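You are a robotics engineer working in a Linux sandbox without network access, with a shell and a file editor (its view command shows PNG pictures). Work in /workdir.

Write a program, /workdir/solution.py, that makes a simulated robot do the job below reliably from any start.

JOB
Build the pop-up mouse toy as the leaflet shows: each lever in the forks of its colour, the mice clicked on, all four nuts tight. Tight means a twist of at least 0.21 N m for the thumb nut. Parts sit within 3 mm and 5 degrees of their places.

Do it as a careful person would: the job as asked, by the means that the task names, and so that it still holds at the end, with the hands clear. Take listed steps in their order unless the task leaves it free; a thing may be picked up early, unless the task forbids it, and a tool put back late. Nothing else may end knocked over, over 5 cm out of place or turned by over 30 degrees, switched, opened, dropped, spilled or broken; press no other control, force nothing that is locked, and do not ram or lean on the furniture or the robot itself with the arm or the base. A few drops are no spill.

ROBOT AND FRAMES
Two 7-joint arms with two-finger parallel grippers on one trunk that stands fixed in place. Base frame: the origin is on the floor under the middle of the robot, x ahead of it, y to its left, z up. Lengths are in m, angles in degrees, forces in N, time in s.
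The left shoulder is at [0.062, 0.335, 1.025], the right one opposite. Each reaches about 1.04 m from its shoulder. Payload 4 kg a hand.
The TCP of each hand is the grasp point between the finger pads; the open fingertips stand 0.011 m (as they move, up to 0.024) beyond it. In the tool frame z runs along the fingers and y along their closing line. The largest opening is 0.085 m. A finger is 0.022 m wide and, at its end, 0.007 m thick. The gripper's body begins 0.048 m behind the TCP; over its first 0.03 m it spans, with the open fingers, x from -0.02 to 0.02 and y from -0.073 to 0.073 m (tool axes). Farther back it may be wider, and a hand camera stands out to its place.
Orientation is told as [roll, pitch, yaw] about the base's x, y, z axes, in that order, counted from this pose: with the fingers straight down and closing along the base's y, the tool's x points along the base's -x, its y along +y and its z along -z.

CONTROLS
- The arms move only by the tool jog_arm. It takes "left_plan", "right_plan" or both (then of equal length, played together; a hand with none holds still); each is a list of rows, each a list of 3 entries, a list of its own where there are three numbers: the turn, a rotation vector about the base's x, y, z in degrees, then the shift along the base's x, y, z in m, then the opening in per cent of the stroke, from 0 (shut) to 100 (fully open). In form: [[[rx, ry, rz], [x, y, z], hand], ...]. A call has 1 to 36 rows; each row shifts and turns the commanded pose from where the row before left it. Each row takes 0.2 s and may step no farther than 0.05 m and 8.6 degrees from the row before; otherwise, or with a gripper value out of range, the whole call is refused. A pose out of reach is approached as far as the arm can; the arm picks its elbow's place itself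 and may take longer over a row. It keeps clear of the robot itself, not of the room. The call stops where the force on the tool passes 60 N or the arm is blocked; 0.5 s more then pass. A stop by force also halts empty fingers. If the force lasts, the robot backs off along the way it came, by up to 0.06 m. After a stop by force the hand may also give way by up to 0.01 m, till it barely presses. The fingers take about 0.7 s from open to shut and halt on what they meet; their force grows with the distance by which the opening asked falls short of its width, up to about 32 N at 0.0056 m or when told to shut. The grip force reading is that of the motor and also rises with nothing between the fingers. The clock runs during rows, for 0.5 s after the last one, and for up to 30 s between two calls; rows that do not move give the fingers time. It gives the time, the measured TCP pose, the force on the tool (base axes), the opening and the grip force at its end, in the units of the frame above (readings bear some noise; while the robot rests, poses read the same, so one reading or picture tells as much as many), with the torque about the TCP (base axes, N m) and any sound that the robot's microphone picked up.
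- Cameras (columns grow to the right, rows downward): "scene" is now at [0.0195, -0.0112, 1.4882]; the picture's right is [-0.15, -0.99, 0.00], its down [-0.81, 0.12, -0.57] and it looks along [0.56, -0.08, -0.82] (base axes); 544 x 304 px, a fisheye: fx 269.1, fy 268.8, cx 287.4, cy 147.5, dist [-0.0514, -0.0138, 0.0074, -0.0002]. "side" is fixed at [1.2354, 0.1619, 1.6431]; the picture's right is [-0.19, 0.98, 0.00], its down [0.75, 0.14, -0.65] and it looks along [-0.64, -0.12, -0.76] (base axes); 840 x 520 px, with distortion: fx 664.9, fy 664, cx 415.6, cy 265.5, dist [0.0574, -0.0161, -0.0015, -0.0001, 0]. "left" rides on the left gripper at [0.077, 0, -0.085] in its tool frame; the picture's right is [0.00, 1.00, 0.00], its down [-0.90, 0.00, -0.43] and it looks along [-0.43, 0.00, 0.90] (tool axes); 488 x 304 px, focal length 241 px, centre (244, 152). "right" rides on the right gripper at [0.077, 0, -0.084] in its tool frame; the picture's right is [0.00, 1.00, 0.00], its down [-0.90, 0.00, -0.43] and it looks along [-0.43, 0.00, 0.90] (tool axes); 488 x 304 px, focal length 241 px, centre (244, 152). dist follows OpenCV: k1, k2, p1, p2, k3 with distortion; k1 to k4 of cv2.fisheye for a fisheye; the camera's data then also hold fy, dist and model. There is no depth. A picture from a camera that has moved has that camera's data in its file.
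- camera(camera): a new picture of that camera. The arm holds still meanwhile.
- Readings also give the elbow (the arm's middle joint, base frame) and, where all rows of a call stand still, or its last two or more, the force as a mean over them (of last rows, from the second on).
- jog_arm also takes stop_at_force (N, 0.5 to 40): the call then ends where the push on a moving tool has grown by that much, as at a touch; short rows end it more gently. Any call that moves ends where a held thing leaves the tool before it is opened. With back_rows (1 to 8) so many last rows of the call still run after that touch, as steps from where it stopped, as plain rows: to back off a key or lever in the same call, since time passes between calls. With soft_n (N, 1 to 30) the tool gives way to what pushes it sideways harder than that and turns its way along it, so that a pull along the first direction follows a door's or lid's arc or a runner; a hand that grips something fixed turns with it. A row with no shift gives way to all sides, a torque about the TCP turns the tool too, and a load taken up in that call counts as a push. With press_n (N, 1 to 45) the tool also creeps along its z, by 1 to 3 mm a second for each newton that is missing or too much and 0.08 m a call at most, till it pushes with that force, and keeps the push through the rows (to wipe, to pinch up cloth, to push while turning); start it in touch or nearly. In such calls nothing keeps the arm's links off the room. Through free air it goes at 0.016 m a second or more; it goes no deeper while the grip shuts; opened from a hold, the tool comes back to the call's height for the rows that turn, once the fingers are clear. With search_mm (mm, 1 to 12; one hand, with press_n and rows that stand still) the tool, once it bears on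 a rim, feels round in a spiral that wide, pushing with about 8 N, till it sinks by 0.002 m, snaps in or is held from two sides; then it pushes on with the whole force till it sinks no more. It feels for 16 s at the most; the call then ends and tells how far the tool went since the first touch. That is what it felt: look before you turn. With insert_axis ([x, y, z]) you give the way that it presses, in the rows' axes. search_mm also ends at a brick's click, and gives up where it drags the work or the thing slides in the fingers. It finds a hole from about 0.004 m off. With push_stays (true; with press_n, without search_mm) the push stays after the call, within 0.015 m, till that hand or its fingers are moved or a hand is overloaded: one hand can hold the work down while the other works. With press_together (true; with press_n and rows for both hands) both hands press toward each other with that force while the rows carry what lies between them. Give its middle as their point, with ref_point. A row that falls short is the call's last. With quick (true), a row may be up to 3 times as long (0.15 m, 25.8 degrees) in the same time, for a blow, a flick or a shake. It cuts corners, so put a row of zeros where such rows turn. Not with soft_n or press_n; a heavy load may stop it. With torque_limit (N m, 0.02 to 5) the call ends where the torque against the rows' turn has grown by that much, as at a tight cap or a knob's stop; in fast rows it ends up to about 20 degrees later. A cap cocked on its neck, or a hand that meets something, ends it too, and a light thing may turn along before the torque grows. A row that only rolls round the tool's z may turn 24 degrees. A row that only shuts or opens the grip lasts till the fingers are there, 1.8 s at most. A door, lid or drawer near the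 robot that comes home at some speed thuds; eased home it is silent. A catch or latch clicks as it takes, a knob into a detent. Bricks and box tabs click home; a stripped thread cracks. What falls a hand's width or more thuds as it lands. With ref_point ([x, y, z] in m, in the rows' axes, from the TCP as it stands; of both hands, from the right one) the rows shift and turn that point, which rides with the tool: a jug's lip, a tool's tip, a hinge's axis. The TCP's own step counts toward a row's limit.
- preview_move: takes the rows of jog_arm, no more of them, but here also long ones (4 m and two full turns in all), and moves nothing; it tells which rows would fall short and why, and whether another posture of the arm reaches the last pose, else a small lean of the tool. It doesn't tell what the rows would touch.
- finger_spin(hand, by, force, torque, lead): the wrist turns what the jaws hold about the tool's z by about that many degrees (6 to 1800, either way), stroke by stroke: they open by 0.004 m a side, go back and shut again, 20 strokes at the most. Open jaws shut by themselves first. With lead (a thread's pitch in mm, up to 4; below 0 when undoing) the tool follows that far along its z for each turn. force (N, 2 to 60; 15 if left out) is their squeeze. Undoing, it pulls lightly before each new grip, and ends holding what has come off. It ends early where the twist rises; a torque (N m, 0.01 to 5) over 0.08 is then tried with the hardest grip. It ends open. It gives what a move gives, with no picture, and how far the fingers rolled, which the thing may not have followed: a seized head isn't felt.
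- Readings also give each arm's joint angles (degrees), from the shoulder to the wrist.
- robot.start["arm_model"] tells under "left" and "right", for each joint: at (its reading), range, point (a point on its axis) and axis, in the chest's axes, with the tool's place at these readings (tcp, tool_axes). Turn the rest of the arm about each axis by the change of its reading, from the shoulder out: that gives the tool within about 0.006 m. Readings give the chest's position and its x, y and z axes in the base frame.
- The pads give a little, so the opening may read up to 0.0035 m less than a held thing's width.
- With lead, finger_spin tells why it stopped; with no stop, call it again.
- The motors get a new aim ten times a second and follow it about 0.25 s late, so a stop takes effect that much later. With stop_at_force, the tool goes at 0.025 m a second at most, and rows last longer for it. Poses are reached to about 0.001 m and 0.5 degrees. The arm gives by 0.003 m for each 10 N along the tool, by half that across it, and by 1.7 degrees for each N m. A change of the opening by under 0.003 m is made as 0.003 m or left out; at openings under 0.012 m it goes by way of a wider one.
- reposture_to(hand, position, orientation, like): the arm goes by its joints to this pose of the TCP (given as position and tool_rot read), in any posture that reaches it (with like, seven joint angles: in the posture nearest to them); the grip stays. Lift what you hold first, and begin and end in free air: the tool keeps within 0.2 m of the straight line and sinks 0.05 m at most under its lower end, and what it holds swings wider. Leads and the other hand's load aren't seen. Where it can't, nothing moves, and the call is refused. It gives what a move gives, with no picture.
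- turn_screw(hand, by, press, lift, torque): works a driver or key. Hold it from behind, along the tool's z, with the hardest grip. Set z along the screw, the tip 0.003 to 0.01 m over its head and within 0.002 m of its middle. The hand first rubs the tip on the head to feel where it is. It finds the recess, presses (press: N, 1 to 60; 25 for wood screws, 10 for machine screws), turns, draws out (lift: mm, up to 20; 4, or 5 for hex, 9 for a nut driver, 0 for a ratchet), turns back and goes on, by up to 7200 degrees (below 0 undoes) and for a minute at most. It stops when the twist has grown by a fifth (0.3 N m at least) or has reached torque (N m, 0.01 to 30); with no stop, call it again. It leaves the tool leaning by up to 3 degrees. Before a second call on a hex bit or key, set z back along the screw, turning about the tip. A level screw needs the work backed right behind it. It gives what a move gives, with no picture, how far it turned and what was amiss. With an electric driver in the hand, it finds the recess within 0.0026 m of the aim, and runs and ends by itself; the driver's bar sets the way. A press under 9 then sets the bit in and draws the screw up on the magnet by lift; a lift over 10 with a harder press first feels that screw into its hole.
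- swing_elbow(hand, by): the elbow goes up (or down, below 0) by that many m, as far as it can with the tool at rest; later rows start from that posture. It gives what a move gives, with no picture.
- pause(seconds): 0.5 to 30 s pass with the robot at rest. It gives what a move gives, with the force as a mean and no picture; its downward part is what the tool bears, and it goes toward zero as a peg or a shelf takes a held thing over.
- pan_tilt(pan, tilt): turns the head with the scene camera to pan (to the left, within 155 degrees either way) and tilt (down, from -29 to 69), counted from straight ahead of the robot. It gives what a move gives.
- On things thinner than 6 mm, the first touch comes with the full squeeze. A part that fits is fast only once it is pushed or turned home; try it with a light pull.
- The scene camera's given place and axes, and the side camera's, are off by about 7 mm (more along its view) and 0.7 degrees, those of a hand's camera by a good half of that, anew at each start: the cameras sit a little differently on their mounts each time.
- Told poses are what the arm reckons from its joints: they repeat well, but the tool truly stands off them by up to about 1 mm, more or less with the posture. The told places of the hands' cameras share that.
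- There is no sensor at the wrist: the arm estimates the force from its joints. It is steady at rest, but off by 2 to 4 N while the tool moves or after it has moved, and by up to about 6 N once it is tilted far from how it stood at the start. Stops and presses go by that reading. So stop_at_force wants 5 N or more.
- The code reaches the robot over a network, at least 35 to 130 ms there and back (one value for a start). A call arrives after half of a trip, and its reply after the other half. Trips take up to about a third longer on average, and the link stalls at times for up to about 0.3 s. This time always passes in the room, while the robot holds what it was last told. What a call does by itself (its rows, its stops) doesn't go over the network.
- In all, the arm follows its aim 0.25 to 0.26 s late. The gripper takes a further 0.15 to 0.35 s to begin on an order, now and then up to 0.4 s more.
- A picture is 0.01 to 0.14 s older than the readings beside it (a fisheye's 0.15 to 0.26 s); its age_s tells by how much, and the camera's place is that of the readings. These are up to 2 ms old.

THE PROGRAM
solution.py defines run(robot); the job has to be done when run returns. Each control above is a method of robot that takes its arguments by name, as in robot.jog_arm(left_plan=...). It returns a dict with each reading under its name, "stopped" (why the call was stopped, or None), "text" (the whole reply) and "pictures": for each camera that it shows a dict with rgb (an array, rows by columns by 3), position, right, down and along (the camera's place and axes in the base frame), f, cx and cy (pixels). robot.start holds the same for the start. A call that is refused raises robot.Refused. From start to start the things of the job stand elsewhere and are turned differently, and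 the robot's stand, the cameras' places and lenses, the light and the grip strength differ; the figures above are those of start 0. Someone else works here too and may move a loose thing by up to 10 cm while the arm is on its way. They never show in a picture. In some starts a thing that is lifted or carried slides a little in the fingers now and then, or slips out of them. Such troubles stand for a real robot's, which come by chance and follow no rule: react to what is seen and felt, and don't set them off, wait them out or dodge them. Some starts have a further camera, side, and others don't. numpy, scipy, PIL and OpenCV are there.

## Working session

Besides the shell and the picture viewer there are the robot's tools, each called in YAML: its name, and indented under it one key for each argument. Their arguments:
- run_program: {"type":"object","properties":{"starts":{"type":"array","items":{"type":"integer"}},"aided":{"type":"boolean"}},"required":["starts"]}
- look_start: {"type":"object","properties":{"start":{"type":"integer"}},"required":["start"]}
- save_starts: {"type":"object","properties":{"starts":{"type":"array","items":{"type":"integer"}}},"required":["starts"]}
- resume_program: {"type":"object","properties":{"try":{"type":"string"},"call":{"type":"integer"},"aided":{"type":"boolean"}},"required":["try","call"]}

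Start 0 reads:
t: 0.0
left_position: [0.5214, 0.3483, 0.9978]
left_tool_rot: [0.0, -0.1, 0.0]
left_wrist_force: [0.0, 0.0, 0.0]
left_moment: [0.0, 0.0, 0.0]
left_finger_gap: 0.0853
left_finger_force: 0.1
left_joint angles: [27.0, 27.0, 45.3, 87.5, -19.7, 73.7, -159.2]
left_elbow: [0.2369, 0.2482, 1.398]
right_position: [0.4375, -0.1417, 1.073]
right_tool_rot: [0.0, 0.0, 0.0]
right_wrist_force: [0.0, 0.0, 0.0]
right_moment: [0.0, 0.0, 0.0]
right_finger_gap: 0.0853
right_finger_force: 0.0
right_joint angles: [-0.4, 19.3, -38.1, 82.5, 11.9, 82.3, 142.2]
right_elbow: [0.195, -0.3379, 1.423]
chest position: [-0.0, -0.0002, 1.0248]
chest axes: [[1.0, -0.0002, 0.0], [0.0002, 1.0, 0.0], [0.0, 0.0, 1.0]]
head pan, tilt: [-8.5, 55.4]
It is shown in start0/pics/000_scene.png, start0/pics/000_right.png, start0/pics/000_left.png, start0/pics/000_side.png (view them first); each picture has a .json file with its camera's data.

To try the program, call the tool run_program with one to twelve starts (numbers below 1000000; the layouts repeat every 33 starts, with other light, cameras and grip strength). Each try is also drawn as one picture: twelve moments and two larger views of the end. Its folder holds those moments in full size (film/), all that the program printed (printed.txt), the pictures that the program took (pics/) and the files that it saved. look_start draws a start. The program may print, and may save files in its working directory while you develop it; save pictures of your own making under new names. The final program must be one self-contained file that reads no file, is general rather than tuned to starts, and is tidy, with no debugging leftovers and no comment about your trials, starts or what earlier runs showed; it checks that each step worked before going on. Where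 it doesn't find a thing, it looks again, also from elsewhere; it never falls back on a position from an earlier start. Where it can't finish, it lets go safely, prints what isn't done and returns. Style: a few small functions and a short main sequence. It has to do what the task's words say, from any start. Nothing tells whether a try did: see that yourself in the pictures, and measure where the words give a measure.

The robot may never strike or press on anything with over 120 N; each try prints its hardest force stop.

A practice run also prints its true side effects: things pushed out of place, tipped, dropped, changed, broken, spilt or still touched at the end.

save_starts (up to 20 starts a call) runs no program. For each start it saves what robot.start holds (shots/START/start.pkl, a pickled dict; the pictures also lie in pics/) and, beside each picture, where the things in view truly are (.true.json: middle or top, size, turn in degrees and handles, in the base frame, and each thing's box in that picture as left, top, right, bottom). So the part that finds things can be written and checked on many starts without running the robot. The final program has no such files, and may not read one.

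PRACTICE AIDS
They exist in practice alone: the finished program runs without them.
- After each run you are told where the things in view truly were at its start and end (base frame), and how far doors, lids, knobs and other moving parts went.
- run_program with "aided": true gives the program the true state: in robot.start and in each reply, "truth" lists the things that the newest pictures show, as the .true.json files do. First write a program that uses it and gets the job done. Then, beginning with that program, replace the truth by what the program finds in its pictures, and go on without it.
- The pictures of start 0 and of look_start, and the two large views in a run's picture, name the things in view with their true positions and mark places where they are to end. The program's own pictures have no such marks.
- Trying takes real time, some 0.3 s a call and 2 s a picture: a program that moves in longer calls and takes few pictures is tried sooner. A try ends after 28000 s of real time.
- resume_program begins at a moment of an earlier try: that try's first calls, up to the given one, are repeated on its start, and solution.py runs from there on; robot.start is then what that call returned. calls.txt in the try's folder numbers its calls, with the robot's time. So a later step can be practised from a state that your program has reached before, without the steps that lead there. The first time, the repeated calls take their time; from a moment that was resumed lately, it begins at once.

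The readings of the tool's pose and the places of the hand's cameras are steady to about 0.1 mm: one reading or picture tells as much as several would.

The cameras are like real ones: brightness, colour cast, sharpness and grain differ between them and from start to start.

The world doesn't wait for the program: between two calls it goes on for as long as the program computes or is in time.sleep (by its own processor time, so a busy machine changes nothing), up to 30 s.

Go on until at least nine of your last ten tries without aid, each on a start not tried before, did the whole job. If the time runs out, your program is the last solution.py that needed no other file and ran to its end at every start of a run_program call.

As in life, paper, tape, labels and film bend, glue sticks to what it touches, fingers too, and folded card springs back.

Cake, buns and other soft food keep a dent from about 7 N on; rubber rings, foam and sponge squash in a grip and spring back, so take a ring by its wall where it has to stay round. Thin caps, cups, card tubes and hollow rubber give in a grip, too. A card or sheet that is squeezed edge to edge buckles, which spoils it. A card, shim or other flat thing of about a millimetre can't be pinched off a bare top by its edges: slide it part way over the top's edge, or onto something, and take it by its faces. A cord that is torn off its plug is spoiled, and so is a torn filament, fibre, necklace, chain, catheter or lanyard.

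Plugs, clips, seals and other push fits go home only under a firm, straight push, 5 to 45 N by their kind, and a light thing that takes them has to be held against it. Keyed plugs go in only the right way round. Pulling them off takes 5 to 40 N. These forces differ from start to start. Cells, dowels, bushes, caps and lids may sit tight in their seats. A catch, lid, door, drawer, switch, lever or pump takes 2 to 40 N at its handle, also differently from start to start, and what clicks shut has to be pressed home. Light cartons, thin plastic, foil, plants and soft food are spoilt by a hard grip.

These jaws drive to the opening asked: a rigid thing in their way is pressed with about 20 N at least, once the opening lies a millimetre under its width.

```bash
cd /workdir; ls -laR . | head -50; for f in start0/pics/*.json; do echo $f; cat $f; echo; done; nproc; free -g; python3 -c "import cv2, numpy, scipy; print(cv2.__version__, numpy.__version__, scipy.__version__)"
```

```text
.:
total 16
drwxr-xr-x  4 agent agent 4096 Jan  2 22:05 .
drwxr-xr-x 22 root  root  4096 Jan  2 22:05 ..
drwxr-xr-x  2 agent agent 4096 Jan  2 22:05 pics
drwxr-xr-x  3 agent agent 4096 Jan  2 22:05 start0

./pics:
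total 8
drwxr-xr-x 2 agent agent 4096 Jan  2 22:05 .
drwxr-xr-x 4 agent agent 4096 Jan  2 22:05 ..

./start0:
total 12
drwxr-xr-x 3 agent agent 4096 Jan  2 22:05 .
drwxr-xr-x 4 agent agent 4096 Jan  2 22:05 ..
drwxr-xr-x 2 agent agent 4096 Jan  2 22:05 pics

./start0/pics:
total 1460
drwxr-xr-x 2 agent agent   4096 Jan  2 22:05 .
drwxr-xr-x 3 agent agent   4096 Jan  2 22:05 ..
-rw-r--r-- 1 agent agent    194 Jan  1  1970 000_left.json
-rw-r--r-- 1 agent agent 218180 Jan  1  1970 000_left.png
-rw-r--r-- 1 agent agent    196 Jan  1  1970 000_right.json
-rw-r--r-- 1 agent agent 253660 Jan  1  1970 000_right.png
-rw-r--r-- 1 agent agent    277 Jan  1  1970 000_scene.json
-rw-r--r-- 1 agent agent 297088 Jan  1  1970 000_scene.png
-rw-r--r-- 1 agent agent    277 Jan  1  1970 000_side.json
-rw-r--r-- 1 agent agent 693825 Jan  1  1970 000_side.png
start0/pics/000_left.json
{"position": [0.4449, 0.3496, 1.083], "right": [0.0016, 1.0, 0.0006], "down": [0.9024, -0.0018, 0.4309], "along": [0.4309, -0.0001, -0.9024], "f": 240.9, "cx": 244.0, "cy": 152.0, "age_s": 0.04}
start0/pics/000_right.json
{"position": [0.3603, -0.1414, 1.1572], "right": [0.0017, 1.0, 0.0005], "down": [0.9027, -0.0018, 0.4301], "along": [0.4301, -0.0003, -0.9027], "f": 240.9, "cx": 244.0, "cy": 152.0, "age_s": 0.05}
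start0/pics/000_scene.json
{"position": [0.0195, -0.0112, 1.4882], "right": [-0.1479, -0.989, 0.0], "down": [-0.8136, 0.1216, -0.5685], "along": [0.5623, -0.0841, -0.8227], "f": 269.1, "cx": 287.4, "cy": 147.5, "fy": 268.8, "dist": [-0.0514, -0.0138, 0.0074, -0.0002], "model": "fisheye", "age_s": 0.224}
start0/pics/000_side.json
{"position": [1.2354, 0.1619, 1.6431], "right": [-0.1872, 0.9823, 0.0], "down": [0.7456, 0.1421, -0.6511], "along": [-0.6396, -0.1219, -0.759], "f": 664.9, "cx": 415.6, "cy": 265.5, "fy": 664.0, "dist": [0.0574, -0.0161, -0.0015, -0.0001, 0], "model": "radial", "age_s": 0.089}
2
               total        used        free      shared  buff/cache   available
Mem:               3           0           3           0           0           3
Swap:              0           0           0
4.12.0 2.3.5 1.16.1
```

View /workdir/start0/pics/000_scene.png

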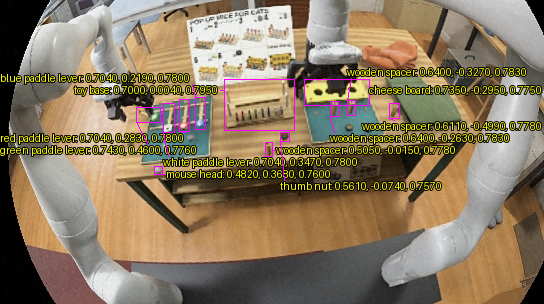

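View /workdir/start0/pics/000_right.png

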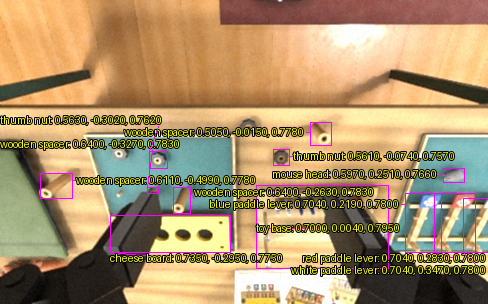

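View /workdir/start0/pics/000_left.png

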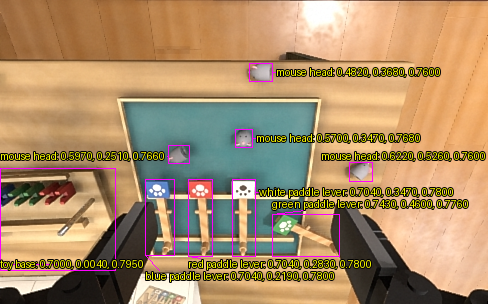

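View /workdir/start0/pics/000_side.png

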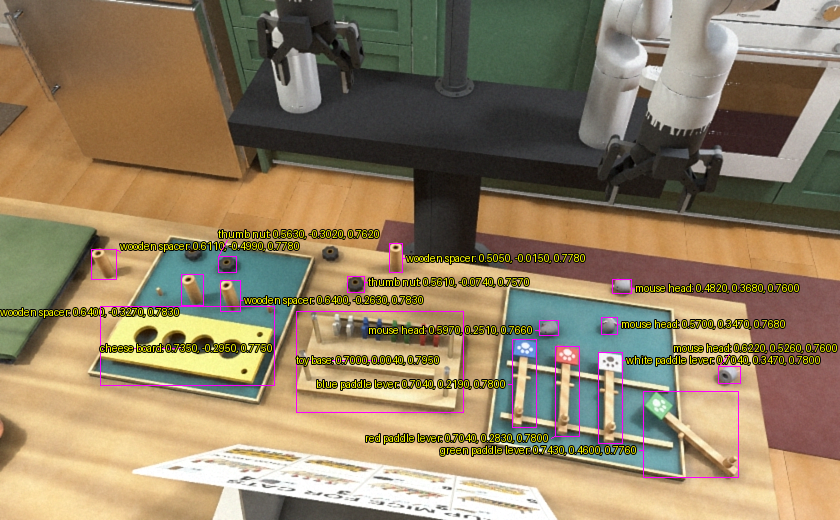

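save_starts:
  starts: [0,1,2,3,4,5,6,7,8,9,10,11,12,13,14,15,16,17,18,19]

```text
shots/0: start.pkl, pics/000_scene.true.json, pics/000_right.true.json, pics/000_left.true.json, pics/000_side.true.json
shots/1: start.pkl, pics/000_scene.true.json, pics/000_right.true.json, pics/000_left.true.json, pics/000_side.true.json
shots/2: start.pkl, pics/000_scene.true.json, pics/000_right.true.json, pics/000_left.true.json, pics/000_side.true.json
shots/3: start.pkl, pics/000_scene.true.json, pics/000_right.true.json, pics/000_left.true.json, pics/000_side.true.json
shots/4: start.pkl, pics/000_scene.true.json, pics/000_right.true.json, pics/000_left.true.json, pics/000_side.true.json
shots/5: start.pkl, pics/000_scene.true.json, pics/000_right.true.json, pics/000_left.true.json, pics/000_side.true.json
shots/6: start.pkl, pics/000_scene.true.json, pics/000_right.true.json, pics/000_left.true.json, pics/000_side.true.json
shots/7: start.pkl, pics/000_scene.true.json, pics/000_right.true.json, pics/000_left.true.json, pics/000_side.true.json
shots/8: start.pkl, pics/000_scene.true.json, pics/000_right.true.json, pics/000_left.true.json, pics/000_side.true.json
shots/9: start.pkl, pics/000_scene.true.json, pics/000_right.true.json, pics/000_left.true.json, pics/000_side.true.json
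shots/10: start.pkl, pics/000_scene.true.json, pics/000_right.true.json, pics/000_left.true.json, pics/000_side.true.json
shots/11: start.pkl, pics/000_scene.true.json, pics/000_right.true.json, pics/000_left.true.json, pics/000_side.true.json
shots/12: start.pkl, pics/000_scene.true.json, pics/000_right.true.json, pics/000_left.true.json, pics/000_side.true.json
shots/13: start.pkl, pics/000_scene.true.json, pics/000_right.true.json, pics/000_left.true.json, pics/000_side.true.json
shots/14: start.pkl, pics/000_scene.true.json, pics/000_right.true.json, pics/000_left.true.json, pics/000_side.true.json
shots/15: start.pkl, pics/000_scene.true.json, pics/000_right.true.json, pics/000_left.true.json, pics/000_side.true.json
shots/16: start.pkl, pics/000_scene.true.json, pics/000_right.true.json, pics/000_left.true.json, pics/000_side.true.json
shots/17: start.pkl, pics/000_scene.true.json, pics/000_right.true.json, pics/000_left.true.json, pics/000_side.true.json
shots/18: start.pkl, pics/000_scene.true.json, pics/000_right.true.json, pics/000_left.true.json, pics/000_side.true.json
shots/19: start.pkl, pics/000_scene.true.json, pics/000_right.true.json, pics/000_left.true.json, pics/000_side.true.json
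```

look_start:
  start: 1

```text
t: 0.0
left_position: [0.5014, 0.3235, 1.0244]
left_tool_rot: [0.0, -0.1, 0.0]
left_wrist_force: [0.0, 0.0, 0.0]
left_moment: [0.0, 0.0, 0.0]
left_finger_gap: 0.0851
left_finger_force: 0.1
left_joint angles: [-36.6, 30.9, -60.8, 85.5, 27.2, 79.4, 154.3]
left_elbow: [0.2241, 0.4629, 1.389]
right_position: [0.5315, -0.113, 1.0128]
right_tool_rot: [0.0, 0.0, 0.0]
right_wrist_force: [0.0, 0.0, 0.0]
right_moment: [0.0, 0.0, 0.0]
right_finger_gap: 0.0851
right_finger_force: 0.1
right_joint angles: [6.8, 33.9, -32.5, 71.1, 17.8, 79.8, 142.0]
right_elbow: [0.2909, -0.309, 1.3761]
chest position: [-0.0001, -0.0002, 1.0247]
chest axes: [[1.0, 0.0, 0.0], [0.0, 1.0, 0.0], [0.0, 0.0, 1.0]]
head pan, tilt: [4.6, 56.8]
pictures: runs/002_start1/pics/000_scene.png, runs/002_start1/pics/000_right.png, runs/002_start1/pics/000_left.png, runs/002_start1/pics/000_side.png
```

```bash
cd /workdir; ls shots/0 shots/0/pics; cat shots/0/pics/000_side.true.json; echo; python3 -c "
import pickle
s=pickle.load(open('shots/0/start.pkl','rb'))
for k,v in s.items():
    if k!='pictures': print(k, v)
print({k:list(v.keys()) for k,v in s['pictures'].items()})
"
```

```text
shots/0:
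pics
start.pkl

shots/0/pics:
000_left.json
000_left.png
000_left.true.json
000_right.json
000_right.png
000_right.true.json
000_scene.json
000_scene.png
000_scene.true.json
000_side.json
000_side.png
000_side.true.json
{"time_s": 0.0, "things": [{"name": "toy base", "centre": [0.7, 0.004, 0.795], "size": [0.24, 0.138, 0.09], "yaw": -87.0, "tilt": 0, "foot_top_z": [0.75, 0.84], "box": [296, 311, 463, 412]}, {"name": "red paddle lever", "centre": [0.704, 0.283, 0.78], "size": [0.034, 0.142, 0.032], "yaw": -90.0, "tilt": 0, "foot_top_z": [0.764, 0.796], "box": [555, 346, 579, 436]}, {"name": "green paddle lever", "centre": [0.743, 0.46, 0.776], "size": [0.034, 0.142, 0.032], "yaw": -33.0, "tilt": 10, "foot_top_z": [0.749, 0.804], "box": [643, 391, 738, 477]}, {"name": "blue paddle lever", "centre": [0.704, 0.219, 0.78], "size": [0.034, 0.142, 0.032], "yaw": -90.0, "tilt": 0, "foot_top_z": [0.764, 0.796], "box": [512, 339, 536, 427]}, {"name": "white paddle lever", "centre": [0.704, 0.347, 0.78], "size": [0.034, 0.142, 0.032], "yaw": -90.0, "tilt": 0, "foot_top_z": [0.764, 0.796], "box": [598, 352, 622, 443]}, {"name": "wooden spacer", "centre": [0.611, -0.499, 0.778], "size": [0.02, 0.02, 0.056], "yaw": -15.0, "tilt": 0, "foot_top_z": [0.75, 0.806], "box": [91, 249, 116, 279]}, {"name": "wooden spacer", "centre": [0.64, -0.263, 0.783], "size": [0.02, 0.02, 0.056], "yaw": -90.0, "tilt": 0, "foot_top_z": [0.755, 0.811], "box": [220, 280, 240, 311]}, {"name": "wooden spacer", "centre": [0.64, -0.327, 0.783], "size": [0.02, 0.02, 0.056], "yaw": -90.0, "tilt": 0, "foot_top_z": [0.755, 0.811], "box": [181, 274, 203, 305]}, {"name": "wooden spacer", "centre": [0.505, -0.015, 0.778], "size": [0.02, 0.02, 0.056], "yaw": -124.0, "tilt": 0, "foot_top_z": [0.75, 0.806], "box": [389, 243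, 402, 272]}, {"name": "cheese board", "centre": [0.735, -0.295, 0.775], "size": [0.24, 0.096, 0.008], "yaw": -90.0, "tilt": 0, "foot_top_z": [0.771, 0.779], "box": [100, 306, 274, 385]}, {"name": "mouse head", "centre": [0.597, 0.251, 0.766], "size": [0.022, 0.022, 0.027], "yaw": -108.0, "tilt": 90, "foot_top_z": [0.755, 0.777], "box": [539, 320, 558, 335]}, {"name": "mouse head", "centre": [0.57, 0.347, 0.768], "size": [0.022, 0.022, 0.027], "yaw": -90.0, "tilt": 0, "foot_top_z": [0.755, 0.782], "box": [601, 317, 617, 334]}, {"name": "mouse head", "centre": [0.482, 0.368, 0.76], "size": [0.022, 0.022, 0.027], "yaw": -138.0, "tilt": 103, "foot_top_z": [0.744, 0.776], "box": [612, 279, 631, 293]}, {"name": "mouse head", "centre": [0.622, 0.526, 0.76], "size": [0.022, 0.022, 0.027], "yaw": 87.0, "tilt": 103, "foot_top_z": [0.744, 0.776], "box": [718, 366, 740, 383]}, {"name": "thumb nut", "centre": [0.563, -0.302, 0.762], "size": [0.029, 0.029, 0.015], "yaw": -141.0, "tilt": 0, "foot_top_z": [0.755, 0.77], "box": [218, 256, 236, 272]}, {"name": "thumb nut", "centre": [0.561, -0.074, 0.757], "size": [0.029, 0.029, 0.015], "yaw": 21.0, "tilt": 0, "foot_top_z": [0.75, 0.765], "box": [347, 276, 364, 292]}]}
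stopped None
text t: 0.0
left_position: [0.5214, 0.3483, 0.9978]
left_tool_rot: [0.0, -0.1, 0.0]
left_wrist_force: [0.0, 0.0, 0.0]
left_moment: [0.0, 0.0, 0.0]
left_finger_gap: 0.0853
left_finger_force: 0.1
left_joint angles: [27.0, 27.0, 45.3, 87.5, -19.7, 73.7, -159.2]
left_elbow: [0.2369, 0.2482, 1.398]
right_position: [0.4375, -0.1417, 1.073]
right_tool_rot: [0.0, 0.0, 0.0]
right_wrist_force: [0.0, 0.0, 0.0]
right_moment: [0.0, 0.0, 0.0]
right_finger_gap: 0.0853
right_finger_force: 0.0
right_joint angles: [-0.4, 19.3, -38.1, 82.5, 11.9, 82.3, 142.2]
right_elbow: [0.195, -0.3379, 1.423]
chest position: [-0.0, -0.0002, 1.0248]
chest axes: [[1.0, -0.0002, 0.0], [0.0002, 1.0, 0.0], [0.0, 0.0, 1.0]]
head pan, tilt: [-8.5, 55.4]
t 0.0
left_position [0.5214, 0.3483, 0.9978]
left_tool_rot [0.0, -0.1, 0.0]
left_wrist_force [0.0, 0.0, 0.0]
left_moment [0.0, 0.0, 0.0]
left_finger_gap 0.0853
left_finger_force 0.1
left_joint angles [27.0, 27.0, 45.3, 87.5, -19.7, 73.7, -159.2]
left_elbow [0.2369, 0.2482, 1.398]
right_position [0.4375, -0.1417, 1.073]
right_tool_rot [0.0, 0.0, 0.0]
right_wrist_force [0.0, 0.0, 0.0]
right_moment [0.0, 0.0, 0.0]
right_finger_gap 0.0853
right_finger_force 0.0
right_joint angles [-0.4, 19.3, -38.1, 82.5, 11.9, 82.3, 142.2]
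right_elbow [0.195, -0.3379, 1.423]
chest position [-0.0, -0.0002, 1.0248]
chest axes [[1.0, -0.0002, 0.0], [0.0002, 1.0, 0.0], [0.0, 0.0, 1.0]]
head pan, tilt [-8.5, 55.4]
arm_model {'left': {'at': [27.01, 27.03, 45.34, 87.5, -19.68, 73.67, -159.25], 'range': [[-175.0, 175.0], [-126.0, 126.0], [-175.0, 175.0], [2.0, 145.0], [-175.0, 175.0], [-117.0, 117.0], [-175.0, 175.0]], 'point': [[0.06, 0.33, -0.1284], [0.0624, 0.3348, 0.0], [0.1505, 0.297, 0.1874], [0.2373, 0.2478, 0.3727], [0.4259, 0.3128, 0.3122], [0.5211, 0.3487, 0.2825], [0.5213, 0.3485, 0.1151]], 'axis': [[0.0, 0.0, -1.0], [0.4542, 0.8909, 0.0], [0.4049, -0.2064, 0.8908], [-0.2451, 0.914, 0.3232], [0.8977, 0.3399, -0.2804], [-0.3541, 0.9352, -0.0001], [0.0009, 0.0002, -1.0]], 'slides': [False, False, False, False, False, False, False], 'tcp': [0.5214, 0.3486, -0.027], 'tool_axes': [[-1.0, 0.0002, -0.0009], [0.0002, 1.0, 0.0002], [0.0009, 0.0002, -1.0]]}, 'right': {'at': [-0.39, 19.26, -38.11, 82.52, 11.86, 82.27, 142.23], 'range': [[-175.0, 175.0], [-126.0, 126.0], [-175.0, 175.0], [2.0, 145.0], [-175.0, 175.0], [-117.0, 117.0], [-175.0, 175.0]], 'point': [[0.06, -0.33, -0.1284], [0.06, -0.3354, 0.0], [0.1293, -0.3422, 0.1986], [0.195, -0.3377, 0.3985], [0.3546, -0.2062, 0.3718], [0.4375, -0.1418, 0.3576], [0.4374, -0.1416, 0.1901]], 'axis': [[0.0, 0.0, 1.0], [0.0068, 1.0, 0.0], [-0.3298, 0.0022, -0.944], [-0.5773, 0.7908, 0.2036], [-0.7835, -0.6066, 0.1344], [-0.6122, 0.7907, -0.0001], [-0.0001, 0.0001, 1.0]], 'slides': [False, False, False, False, False, False, False], 'tcp': [0.4375, -0.1417, 0.0481], 'tool_axes': [[-1.0, 0.0004, -0.0001], [0.0004, 1.0, -0.0001], [0.0001, -0.0001, -1.0]]}}
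{'scene': ['position', 'right', 'down', 'along', 'f', 'cx', 'cy', 'fy', 'dist', 'model', 'age_s', 'rgb'], 'right': ['position', 'right', 'down', 'along', 'f', 'cx', 'cy', 'age_s', 'rgb'], 'left': ['position', 'right', 'down', 'along', 'f', 'cx', 'cy', 'age_s', 'rgb'], 'side': ['position', 'right', 'down', 'along', 'f', 'cx', 'cy', 'fy', 'dist', 'model', 'age_s', 'rgb']}
```

save_starts:
  starts: [20,21,22,23,24,25,26,27,28,29,30,31,32]

```text
shots/20: start.pkl, pics/000_scene.true.json, pics/000_right.true.json, pics/000_left.true.json, pics/000_side.true.json
shots/21: start.pkl, pics/000_scene.true.json, pics/000_right.true.json, pics/000_left.true.json, pics/000_side.true.json
shots/22: start.pkl, pics/000_scene.true.json, pics/000_right.true.json, pics/000_left.true.json, pics/000_side.true.json
shots/23: start.pkl, pics/000_scene.true.json, pics/000_right.true.json, pics/000_left.true.json, pics/000_side.true.json
shots/24: start.pkl, pics/000_scene.true.json, pics/000_right.true.json, pics/000_left.true.json, pics/000_side.true.json
shots/25: start.pkl, pics/000_scene.true.json, pics/000_right.true.json, pics/000_left.true.json, pics/000_side.true.json
shots/26: start.pkl, pics/000_scene.true.json, pics/000_right.true.json, pics/000_left.true.json, pics/000_side.true.json
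shots/27: start.pkl, pics/000_scene.true.json, pics/000_right.true.json, pics/000_left.true.json, pics/000_side.true.json
shots/28: start.pkl, pics/000_scene.true.json, pics/000_right.true.json, pics/000_left.true.json, pics/000_side.true.json
shots/29: start.pkl, pics/000_scene.true.json, pics/000_right.true.json, pics/000_left.true.json, pics/000_side.true.json
shots/30: start.pkl, pics/000_scene.true.json, pics/000_right.true.json, pics/000_left.true.json, pics/000_side.true.json
shots/31: start.pkl, pics/000_scene.true.json, pics/000_right.true.json, pics/000_left.true.json, pics/000_side.true.json
shots/32: start.pkl, pics/000_scene.true.json, pics/000_right.true.json, pics/000_left.true.json, pics/000_side.true.json
```

View /workdir/runs/002_start1/pics/000_side.png

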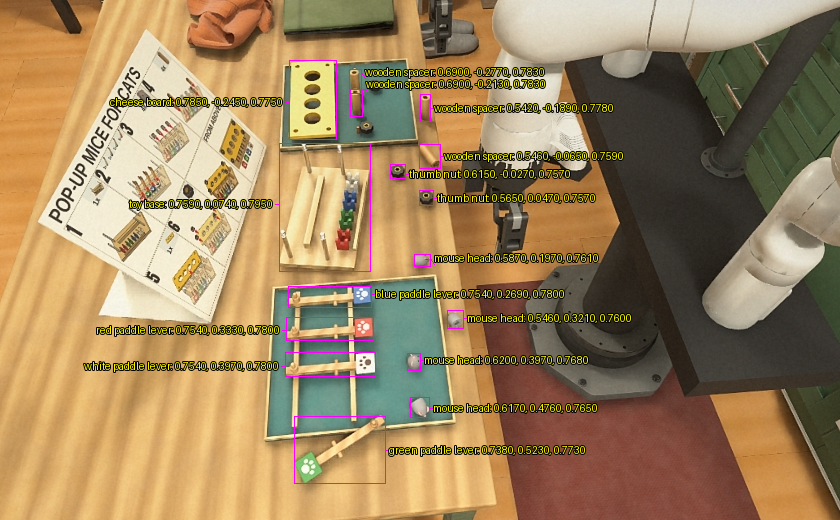

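```bash
cd /workdir; mkdir -p dev; cat > dev/tab.py <<'E'
import json,glob,sys
def truth(s):
    T={}
    for f in glob.glob(f'/workdir/shots/{s}/pics/*.true.json'):
        for t in json.load(open(f))['things']:
            T[(t['name'],tuple(t['centre']))]=t
    return [T[k] for k in sorted(T)]
if __name__=='__main__':
  for s in map(int,sys.argv[1:]):
    print('--',s, [f.split('_')[-1][:-10] for f in glob.glob(f'/workdir/shots/{s}/pics/*.true.json')])
    for t in truth(s):
        ex={k:v for k,v in t.items() if k not in('name','centre','size','yaw','tilt','foot_top_z','box')}
        print('  ',t['name'][:9],*t['centre'],t['yaw'],t['tilt'],ex or '')
E
python3 dev/tab.py 1 2 3 4 5 6; python3 - <<'E'
import sys; sys.path.insert(0,'/workdir/dev')
from tab import truth
import numpy as np, collections
D=collections.defaultdict(list)
for s in range(33):
    for t in truth(s):
        n=t['name']; n='lever' if 'lever' in n else n
        D[n].append(t['centre']+[t['yaw'],t['tilt']]+t['size'])
for n,v in D.items():
    v=np.array(v); print(n,len(v),v.min(0),v.max(0)); print('   tilts',collections.Counter(v[:,4].astype(int).tolist()))
E
```

```text
-- 1 ['side', 'scene', 'right', 'left']
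   blue padd 0.754 0.269 0.78 -90.0 0 
   cheese bo 0.785 -0.245 0.775 -90.0 0 
   green pad 0.738 0.523 0.773 118.0 12 
   mouse hea 0.546 0.321 0.76 -120.0 103 
   mouse hea 0.587 0.197 0.761 106.0 90 
   mouse hea 0.617 0.476 0.765 -146.0 103 
   mouse hea 0.62 0.397 0.768 -90.0 0 
   red paddl 0.754 0.333 0.78 -90.0 0 
   thumb nut 0.565 0.047 0.757 -77.0 0 
   thumb nut 0.615 -0.027 0.757 -178.0 0 
   toy base 0.759 0.074 0.795 -99.0 0 
   white pad 0.754 0.397 0.78 -90.0 0 
   wooden sp 0.542 -0.189 0.778 16.0 0 
   wooden sp 0.546 -0.065 0.759 23.0 90 
   wooden sp 0.69 -0.277 0.783 -90.0 0 
   wooden sp 0.69 -0.213 0.783 -90.0 0 
-- 2 ['side', 'scene', 'right', 'left']
   blue padd 0.604 0.319 0.78 -90.0 0 
   cheese bo 0.635 -0.195 0.775 -90.0 0 
   green pad 0.531 0.522 0.777 76.0 5 
   mouse hea 0.386 0.487 0.761 21.0 90 
   mouse hea 0.418 0.17 0.76 -142.0 103 
   mouse hea 0.47 0.447 0.768 -90.0 0 
   mouse hea 0.63 0.615 0.76 92.0 103 
   red paddl 0.604 0.383 0.78 -90.0 0 
   thumb nut 0.429 -0.208 0.763 52.0 6 
   thumb nut 0.741 -0.069 0.757 -65.0 0 
   toy base 0.57 0.102 0.795 -93.0 0 
   white pad 0.604 0.447 0.78 -90.0 0 
   wooden sp 0.474 -0.288 0.783 46.0 0 
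   wooden sp 0.54 -0.227 0.783 -90.0 0 
   wooden sp 0.54 -0.163 0.783 -90.0 0 
   wooden sp 0.551 -0.123 0.783 66.0 0 
-- 3 ['side', 'scene', 'right', 'left']
   blue padd 0.604 0.169 0.78 -90.0 0 
   cheese bo 0.635 -0.345 0.775 -90.0 0 
   green pad 0.465 0.439 0.766 113.0 0 
   mouse hea 0.399 0.292 0.76 -126.0 103 
   mouse hea 0.47 0.297 0.768 -90.0 0 
   mouse hea 0.503 0.154 0.766 63.0 90 
   mouse hea 0.739 0.066 0.76 43.0 103 
   red paddl 0.604 0.233 0.78 -90.0 0 
   thumb nut 0.466 -0.161 0.757 120.0 0 
   thumb nut 0.714 -0.16 0.757 158.0 0 
   toy base 0.597 -0.049 0.795 -89.0 0 
   white pad 0.604 0.297 0.78 -90.0 0 
   wooden sp 0.395 -0.279 0.778 -22.0 0 
   wooden sp 0.415 -0.502 0.778 77.0 0 
   wooden sp 0.54 -0.377 0.783 -90.0 0 
   wooden sp 0.54 -0.313 0.783 -90.0 0 
-- 4 ['side', 'scene', 'right', 'left']
   blue padd 0.536 0.258 0.779 -73.0 1 
   cheese bo 0.635 -0.245 0.775 -90.0 0 
   green pad 0.604 0.461 0.78 -90.0 0 
   mouse hea 0.424 0.563 0.76 109.0 103 
   mouse hea 0.47 0.397 0.768 -90.0 0 
   mouse hea 0.533 0.571 0.76 66.0 103 
   mouse hea 0.719 0.547 0.76 49.0 103 
   red paddl 0.604 0.333 0.78 -90.0 0 
   thumb nut 0.427 -0.096 0.76 -18.0 19 
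   thumb nut 0.463 -0.237 0.762 142.0 0 
   toy base 0.611 0.067 0.795 -100.0 0 
   white pad 0.604 0.397 0.78 -90.0 0 
   wooden sp 0.472 -0.33 0.783 40.0 0 
   wooden sp 0.514 -0.125 0.783 -95.0 0 
   wooden sp 0.54 -0.277 0.783 -90.0 0 
   wooden sp 0.54 -0.213 0.783 -90.0 0 
-- 5 ['side', 'scene', 'right', 'left']
   blue padd 0.654 0.169 0.78 -90.0 0 
   cheese bo 0.685 -0.345 0.775 -90.0 0 
   green pad 0.577 0.42 0.775 -9.0 8 
   mouse hea 0.436 0.316 0.76 -144.0 103 
   mouse hea 0.52 0.297 0.768 -90.0 0 
   mouse hea 0.767 0.454 0.76 -158.0 103 
   mouse hea 0.773 0.084 0.761 68.0 90 
   red paddl 0.654 0.233 0.78 -90.0 0 
   thumb nut 0.548 -0.311 0.762 61.0 0 
   thumb nut 0.764 -0.086 0.757 170.0 0 
   toy base 0.631 -0.044 0.795 -90.0 0 
   white pad 0.654 0.297 0.78 -90.0 0 
   wooden sp 0.586 -0.532 0.778 136.0 0 
   wooden sp 0.59 -0.377 0.783 -90.0 0 
   wooden sp 0.59 -0.313 0.783 -90.0 0 
   wooden sp 0.766 -0.16 0.778 124.0 0 
-- 6 ['side', 'scene', 'right', 'left']
   blue padd 0.715 0.198 0.78 -64.0 2 
   cheese bo 0.785 -0.295 0.775 -90.0 0 
   green pad 0.55 0.305 0.767 179.0 6 
   mouse hea 0.55 0.013 0.76 117.0 103 
   mouse hea 0.62 0.347 0.768 -90.0 0 
   mouse hea 0.667 0.416 0.765 -5.0 103 
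   mouse hea 0.736 0.504 0.76 35.0 103 
   red paddl 0.754 0.283 0.78 -90.0 0 
   thumb nut 0.542 -0.204 0.757 -24.0 0 
   thumb nut 0.613 -0.186 0.762 113.0 0 
   toy base 0.73 0.003 0.795 -100.0 0 
   white pad 0.754 0.347 0.78 -90.0 0 
   wooden sp 0.57 -0.091 0.778 174.0 0 
   wooden sp 0.58 -0.045 0.778 -88.0 0 
   wooden sp 0.69 -0.327 0.783 -90.0 0 
   wooden sp 0.69 -0.263 0.783 -90.0 0 
lever 132 [ 3.96e-01  1.10e-01  7.66e-01 -1.79e+02  0.00e+00  3.40e-02  1.42e-01
  3.20e-02] [7.95e-01 5.94e-01 7.80e-01 1.79e+02 5.70e+01 3.40e-02 1.42e-01 3.20e-02]
   tilts Counter({0: 97, 8: 6, 6: 6, 10: 4, 9: 4, 12: 2, 17: 2, 4: 2, 7: 2, 5: 1, 1: 1, 2: 1, 11: 1, 15: 1, 34: 1, 57: 1})
cheese board 33 [ 6.35e-01 -3.95e-01  7.75e-01 -9.00e+01  0.00e+00  2.40e-01  9.60e-02
  8.00e-03] [ 7.89e-01 -1.95e-01  7.75e-01 -8.70e+01  0.00e+00  2.40e-01  9.60e-02
  8.00e-03]
   tilts Counter({0: 33})
mouse head 132 [ 3.81e-01 -9.60e-02  7.60e-01 -1.73e+02  0.00e+00  2.20e-02  2.20e-02
  2.70e-02] [8.43e-01 6.19e-01 7.68e-01 1.80e+02 1.06e+02 2.20e-02 2.20e-02 2.70e-02]
   tilts Counter({103: 68, 0: 33, 90: 28, 86: 1, 69: 1, 106: 1})
thumb nut 66 [ 3.99e-01 -5.42e-01  7.57e-01 -1.78e+02  0.00e+00  2.90e-02  2.90e-02
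  1.50e-02] [9.28e-01 9.10e-02 7.63e-01 1.78e+02 2.70e+01 2.90e-02 2.90e-02 1.50e-02]
   tilts Counter({0: 46, 6: 3, 24: 3, 23: 3, 25: 3, 21: 2, 19: 1, 5: 1, 27: 1, 22: 1, 7: 1, 20: 1})
toy base 33 [ 5.70e-01 -9.40e-02  7.95e-01 -1.09e+02  0.00e+00  2.40e-01  1.38e-01
  9.00e-02] [  0.759   0.11    0.795 -73.      0.      0.24    0.138   0.09 ]
   tilts Counter({0: 33})
wooden spacer 132 [ 3.85e-01 -5.95e-01  7.59e-01 -1.77e+02  0.00e+00  2.00e-02  2.00e-02
  5.60e-02] [8.97e-01 7.60e-02 7.83e-01 1.79e+02 9.00e+01 2.00e-02 2.00e-02 5.60e-02]
   tilts Counter({0: 131, 90: 1})
```

```bash
cd /workdir; cat > dev/up.py <<'E'
import sys,cv2
f=sys.argv[1]; out=sys.argv[2]; s=float(sys.argv[3])
im=cv2.imread(f)
if len(sys.argv)>4:
    x0,y0,x1,y1=map(int,sys.argv[4:8]); im=im[y0:y1,x0:x1]
cv2.imwrite(out,cv2.resize(im,None,fx=s,fy=s,interpolation=cv2.INTER_CUBIC))
E
python3 dev/up.py shots/1/pics/000_side.png /tmp/a.png 3 30 20 470 490; python3 dev/up.py shots/0/pics/000_side.png /tmp/b.png 2.2 70 220 770 500
```

```text
(no output)
```

View /tmp/a.png

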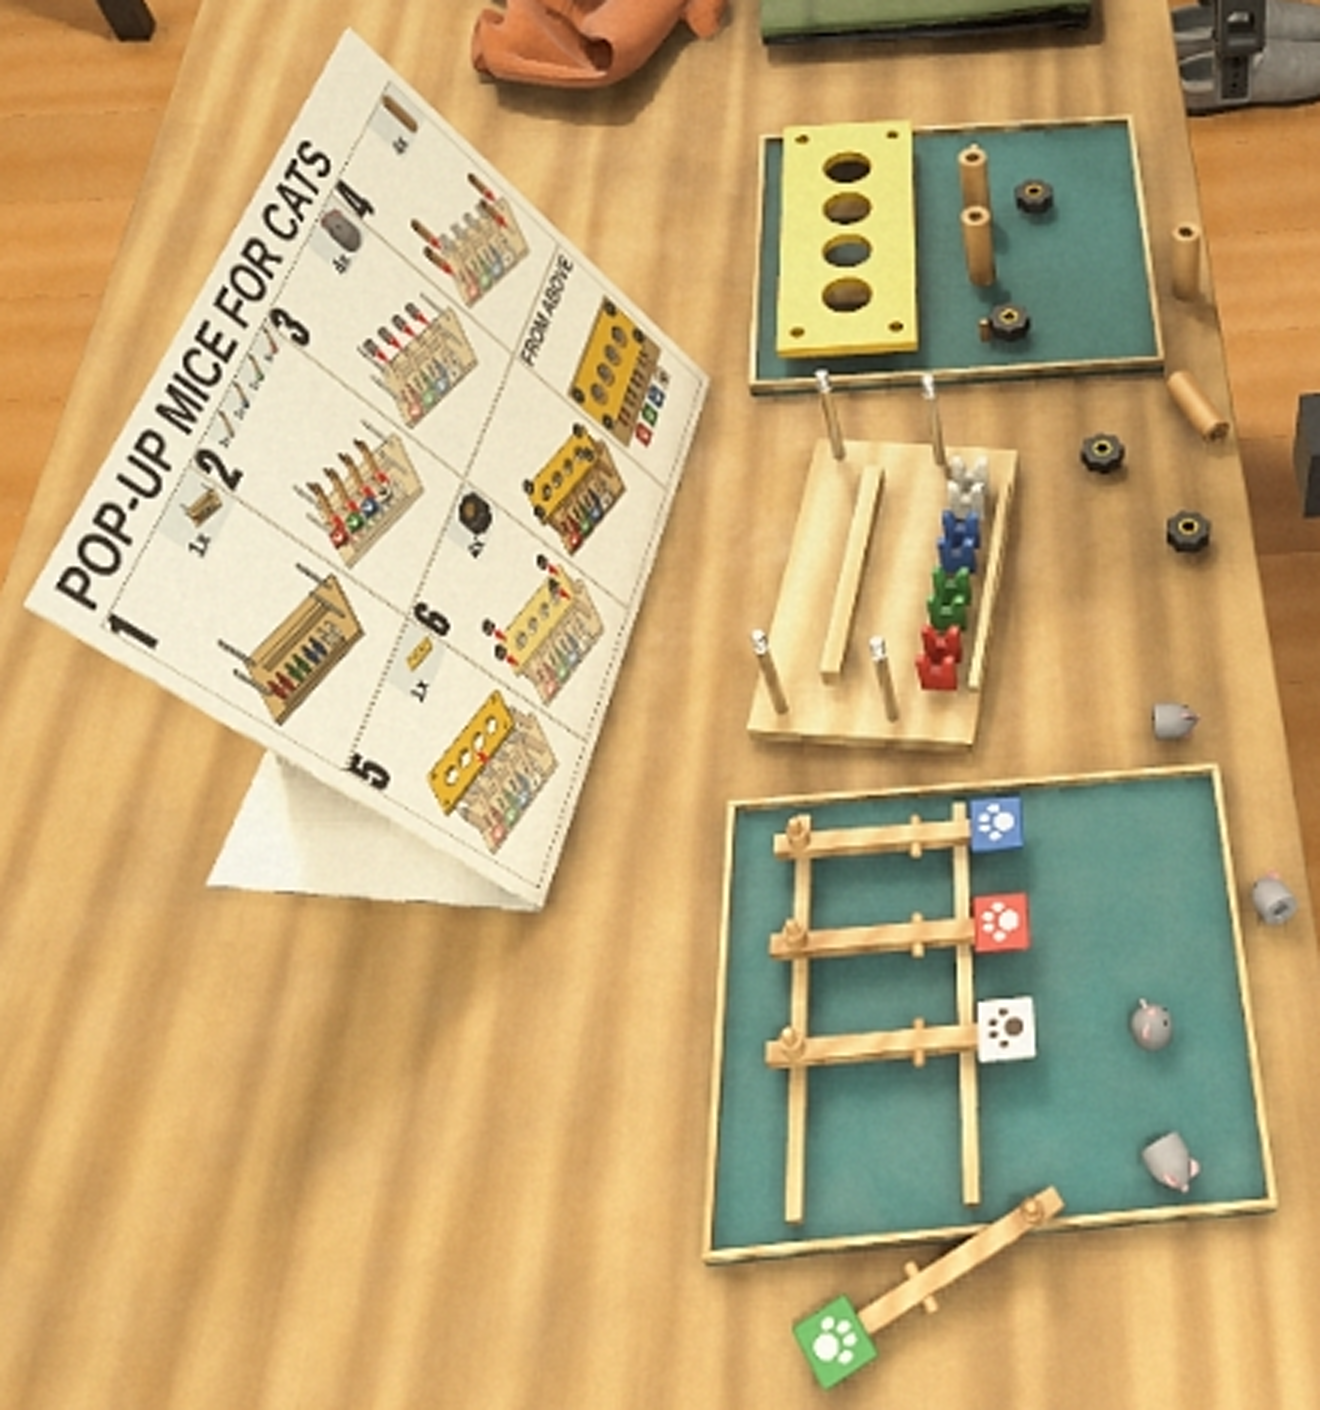

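View /tmp/b.png

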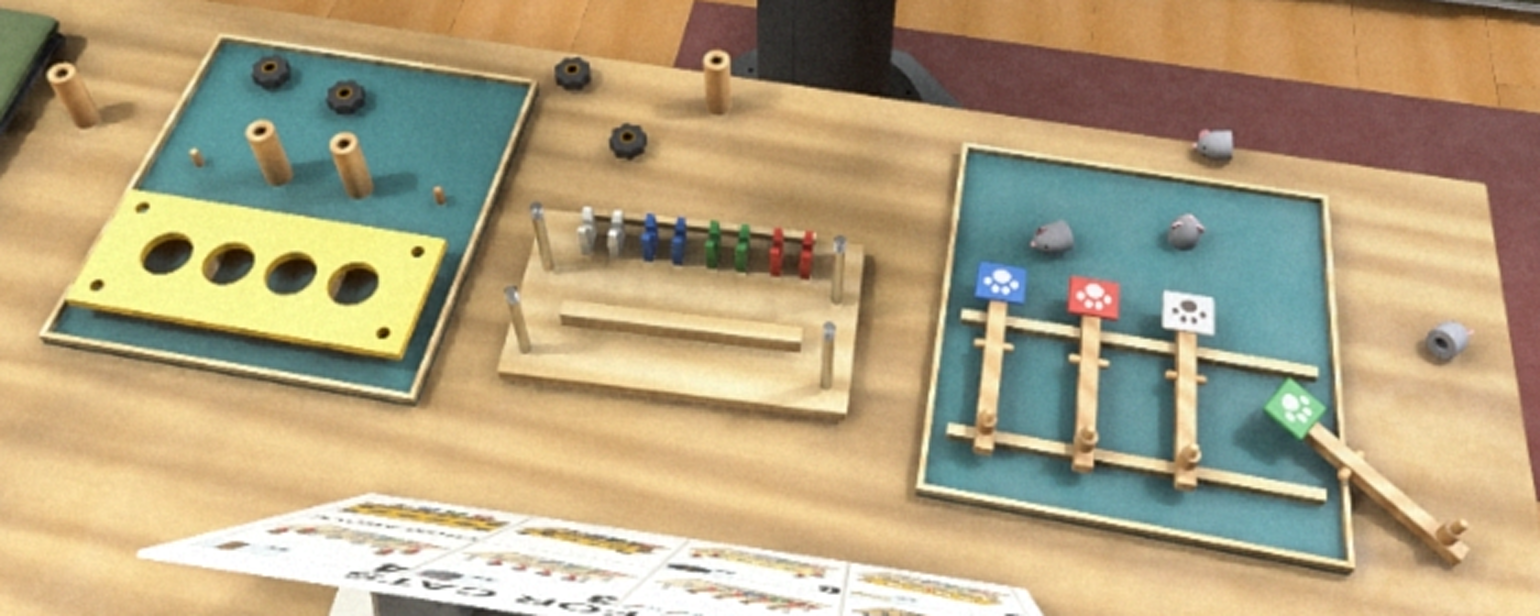

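```bash
cd /workdir; cat > dev/base.py <<'E'
import numpy as np, cv2, time, pickle
from scipy.spatial.transform import Rotation as Rot
R0=np.diag([-1.,1,-1])
def rpy(r,p,y): return Rot.from_euler('xyz',[r,p,y],degrees=True).as_matrix()@R0
class Arm:
    def __init__(s,robot,name):
        s.r=robot; s.n=name; s.last=robot.start
        s.p,s.R=s.meas(); s.g=100
    def meas(s): return np.array(s.last[s.n+'_position']), rpy(*s.last[s.n+'_tool_rot'])
    def go(s,p=None,R=None,g=None,step=0.045,ang=8,hold=0,**kw):
        p=s.p if p is None else np.array(p,float); R=s.R if R is None else R
        if g is not None: s.g=g
        d=p-s.p; rv=Rot.from_matrix(R@s.R.T).as_rotvec(degrees=True)
        n=int(max(1,np.ceil(np.linalg.norm(d)/step),np.ceil(np.linalg.norm(rv)/ang)))
        rows=[[list(rv/n),list(d/n),s.g]]*n+[[[0,0,0],[0,0,0],s.g]]*hold
        for i in range(0,len(rows),36):
            s.last=s.r.jog_arm(**{s.n+'_plan':rows[i:i+36]},**kw)
            if s.last['stopped']: break
        s.p,s.R=p,R
        m=s.meas()
        print(s.n,'t',s.last['t'],'err',np.round((m[0]-p)*1000,1),np.round(Rot.from_matrix(m[1]@R.T).as_rotvec(degrees=True),1),s.last[s.n+'_wrist_force'],s.last[s.n+'_finger_gap'],s.last['stopped'],list(s.last['pictures']))
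        if s.last['stopped']: s.p,s.R=m
        return s.last
    def pic(s):
        return s.r.camera(camera=s.n)
    def view(s,target,dist,yaw=0,pitch=0,roll=0,g=None):
        R=rpy(roll,pitch,yaw)
        c=np.array(target)-dist*R@np.array([-.43,0,.903])
        s.go(c-R@np.array([.077,0,-.085]),R,g)
        return s.pic()
E
cat dev/base.py > solution.py; cat >> solution.py <<'E'
def run(robot):
    L=Arm(robot,'left'); Rr=Arm(robot,'right')
    print(robot.start.keys())
    r=Rr.go([0.45,-0.35,1.05]); print(r['text'])
    r=L.view([0.92,0.07,0.86],0.26,pitch=-65+25,yaw=0); print(r['text'])
    L.view([0.92,0.14,0.9],0.19,pitch=-65+25,yaw=0)
    L.view([0.92,0.0,0.9],0.19,pitch=-65+25,yaw=0)
    L.view([0.7,0.0,0.79],0.22)
    L.view([0.66,0.05,0.79],0.19)
    L.view([0.66,0.05,0.79],0.19,yaw=-90)
    L.view([0.7,0.28,0.78],0.17,yaw=-90)
    L.view([0.7,0.28,0.78],0.17,yaw=0)
    L.view([0.58,0.3,0.77],0.15,yaw=0)
    L.view([0.622,0.526,0.76],0.14,yaw=0)
    L.view([0.622,0.526,0.76],0.14,yaw=-90)
    Rr.view([0.6,-0.3,0.77],0.18)
    Rr.view([0.73,-0.3,0.77],0.2)
    Rr.view([0.561,-0.074,0.76],0.15)
E
```

```text
(no output)
```

run_program:
  starts: [0]
  aided: true

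```text
start 0: the program ran to its end; ended at 33 s after 29 calls; force stops 0; side effects: none; picture: runs/004_start0/film.png
truly, at the start (base frame, m): toy base middle [0.7, 0.004, 0.795], turned -87.0 degrees; red paddle lever middle [0.704, 0.283, 0.78], turned -90.0 degrees; green paddle lever middle [0.743, 0.46, 0.776], turned -33.0 degrees; blue paddle lever middle [0.704, 0.219, 0.78], turned -90.0 degrees; white paddle lever middle [0.704, 0.347, 0.78], turned -90.0 degrees; wooden spacer middle [0.611, -0.499, 0.778], turned -15.0 degrees; wooden spacer middle [0.64, -0.263, 0.783], turned -90.0 degrees; wooden spacer middle [0.64, -0.327, 0.783], turned -90.0 degrees; wooden spacer middle [0.505, -0.015, 0.778], turned -124.0 degrees; cheese board middle [0.735, -0.295, 0.775], turned -90.0 degrees; mouse head middle [0.597, 0.251, 0.766], turned -108.0 degrees; mouse head middle [0.57, 0.347, 0.768], turned -90.0 degrees; mouse head middle [0.482, 0.368, 0.76], turned -138.0 degrees; mouse head middle [0.622, 0.526, 0.76], turned 87.0 degrees; thumb nut middle [0.563, -0.302, 0.762], turned -141.0 degrees; thumb nut middle [0.561, -0.074, 0.757], turned 21.0 degrees
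truly, at the end (base frame, m): toy base middle [0.7, 0.004, 0.795], turned -87.0 degrees; red paddle lever middle [0.704, 0.283, 0.78], turned -90.0 degrees; green paddle lever middle [0.743, 0.46, 0.776], turned -33.0 degrees; blue paddle lever middle [0.704, 0.219, 0.78], turned -90.0 degrees; white paddle lever middle [0.704, 0.347, 0.78], turned -90.0 degrees; wooden spacer middle [0.611, -0.499, 0.778], turned -15.0 degrees; wooden spacer middle [0.64, -0.263, 0.783], turned -90.0 degrees; wooden spacer middle [0.64, -0.327, 0.783], turned -90.0 degrees; wooden spacer middle [0.505, -0.015, 0.778], turned -124.0 degrees; cheese board middle [0.735, -0.295, 0.775], turned -90.0 degrees; mouse head middle [0.597, 0.251, 0.766], turned -108.0 degrees; mouse head middle [0.57, 0.347, 0.768], turned -90.0 degrees; mouse head middle [0.482, 0.368, 0.76], turned -138.0 degrees; mouse head middle [0.622, 0.526, 0.76], turned 87.0 degrees; thumb nut middle [0.563, -0.302, 0.762], turned -141.0 degrees; thumb nut middle [0.561, -0.074, 0.757], turned 21.0 degrees
dict_keys(['stopped', 'text', 't', 'left_position', 'left_tool_rot', 'left_wrist_force', 'left_moment', 'left_finger_gap', 'left_finger_force', 'left_joint angles', 'left_elbow', 'right_position', 'right_tool_rot', 'right_wrist_force', 'right_moment', 'right_finger_gap', 'right_finger_force', 'right_joint angles', 'right_elbow', 'chest position', 'chest axes', 'head pan, tilt', 'truth', 'pictures', 'arm_model'])
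right t 2.4 err [0.7 0.4 0.2] [0. 0. 0.] [-2.0, 2.1, 0.2] 0.0853 None []
t: 2.4
left_position: [0.5214, 0.3483, 0.9979]
left_tool_rot: [0.0, -0.1, 0.0]
left_wrist_force: [1.4, 0.6, -0.1]
left_moment: [-0.01, 0.1, -0.02]
left_finger_gap: 0.0853
left_finger_force: 0.1
left_joint angles: [27.0, 27.0, 45.3, 87.5, -19.7, 73.7, -159.2]
left_elbow: [0.2369, 0.2482, 1.398]
right_position: [0.4507, -0.3496, 1.0502]
right_tool_rot: [0.0, 0.0, 0.0]
right_wrist_force: [-2.0, 2.1, 0.2]
right_moment: [-0.35, -0.14, 0.18]
right_finger_gap: 0.0853
right_finger_force: 0.1
right_joint angles: [-28.2, 14.5, -32.3, 91.5, 7.9, 76.3, 174.8]
right_elbow: [0.147, -0.3841, 1.4329]
right joints allow a turn about the tool's z of: [360.0, 0.0]
chest position: [-0.0, -0.0002, 1.0248]
chest axes: [[1.0, 0.0, 0.0], [0.0, 1.0, 0.0], [0.0, 0.0, 1.0]]
head pan, tilt: [-8.5, 55.4]
left t 4.7 err [0.2 1.  0.4] [0.2 0.1 0.2] [2.7, 0.1, 0.8] 0.0853 None []
taken
left t 6.7 err [-0.1 -0.3  0.7] [ 0.1 -0.1  0.1] [3.9, -0.2, -0.4] 0.0853 None []
left t 8.6 err [-1.2 68.1  0.5] [ 0.2  0.1 -0.2] [2.5, 1.4, 0.1] 0.0853 None []
left t 10.2 err [157.3  68.   53.2] [  0.  -35.8  -0.5] [2.1, 0.0, 0.8] 0.0853 None []
left t 11.3 err [157.5  68.4  54.6] [ -0.2 -36.   -0.7] [2.5, -0.9, 1.0] 0.0853 None []
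left t 14.6 err [155.9  68.3  53.4] [-35.8  -3.9  11.1] [1.0, -1.4, -3.1] 0.0853 None []
left t 16.3 err [ 120.3 -116.4   75.8] [-36.   -4.3  11.4] [1.9, -0.7, -0.3] 0.0853 None []
left t 20.0 err [ 120.1 -117.    75.7] [  4.4 -35.8  11.5] [1.7, -0.6, -0.4] 0.0853 None []
left t 21.2 err [ 119.8 -117.6   76.5] [  4.1 -36.   11.3] [3.7, -1.0, -0.2] 0.0853 None []
left t 23.1 err [ 120.3 -116.9   76.5] [  4.1 -35.7  11.3] [2.5, 0.3, -0.5] 0.0853 None []
left t 26.2 err [ 120.2 -116.5   75.5] [-35.8  -4.3  11.3] [1.2, 0.2, -1.0] 0.0853 None []
right t 28.8 err [-0.6 -0.9  0.9] [0. 0. 0.] [-0.3, 2.5, -0.8] 0.0853 None []
right t 30.2 err [-0.7 -0.7  1. ] [0.  0.1 0. ] [-0.5, 1.6, 0.5] 0.0853 None []
right t 33.1 err [-0.2 -0.6  0. ] [0. 0. 0.] [-0.2, 1.4, -0.3] 0.0853 None []
```

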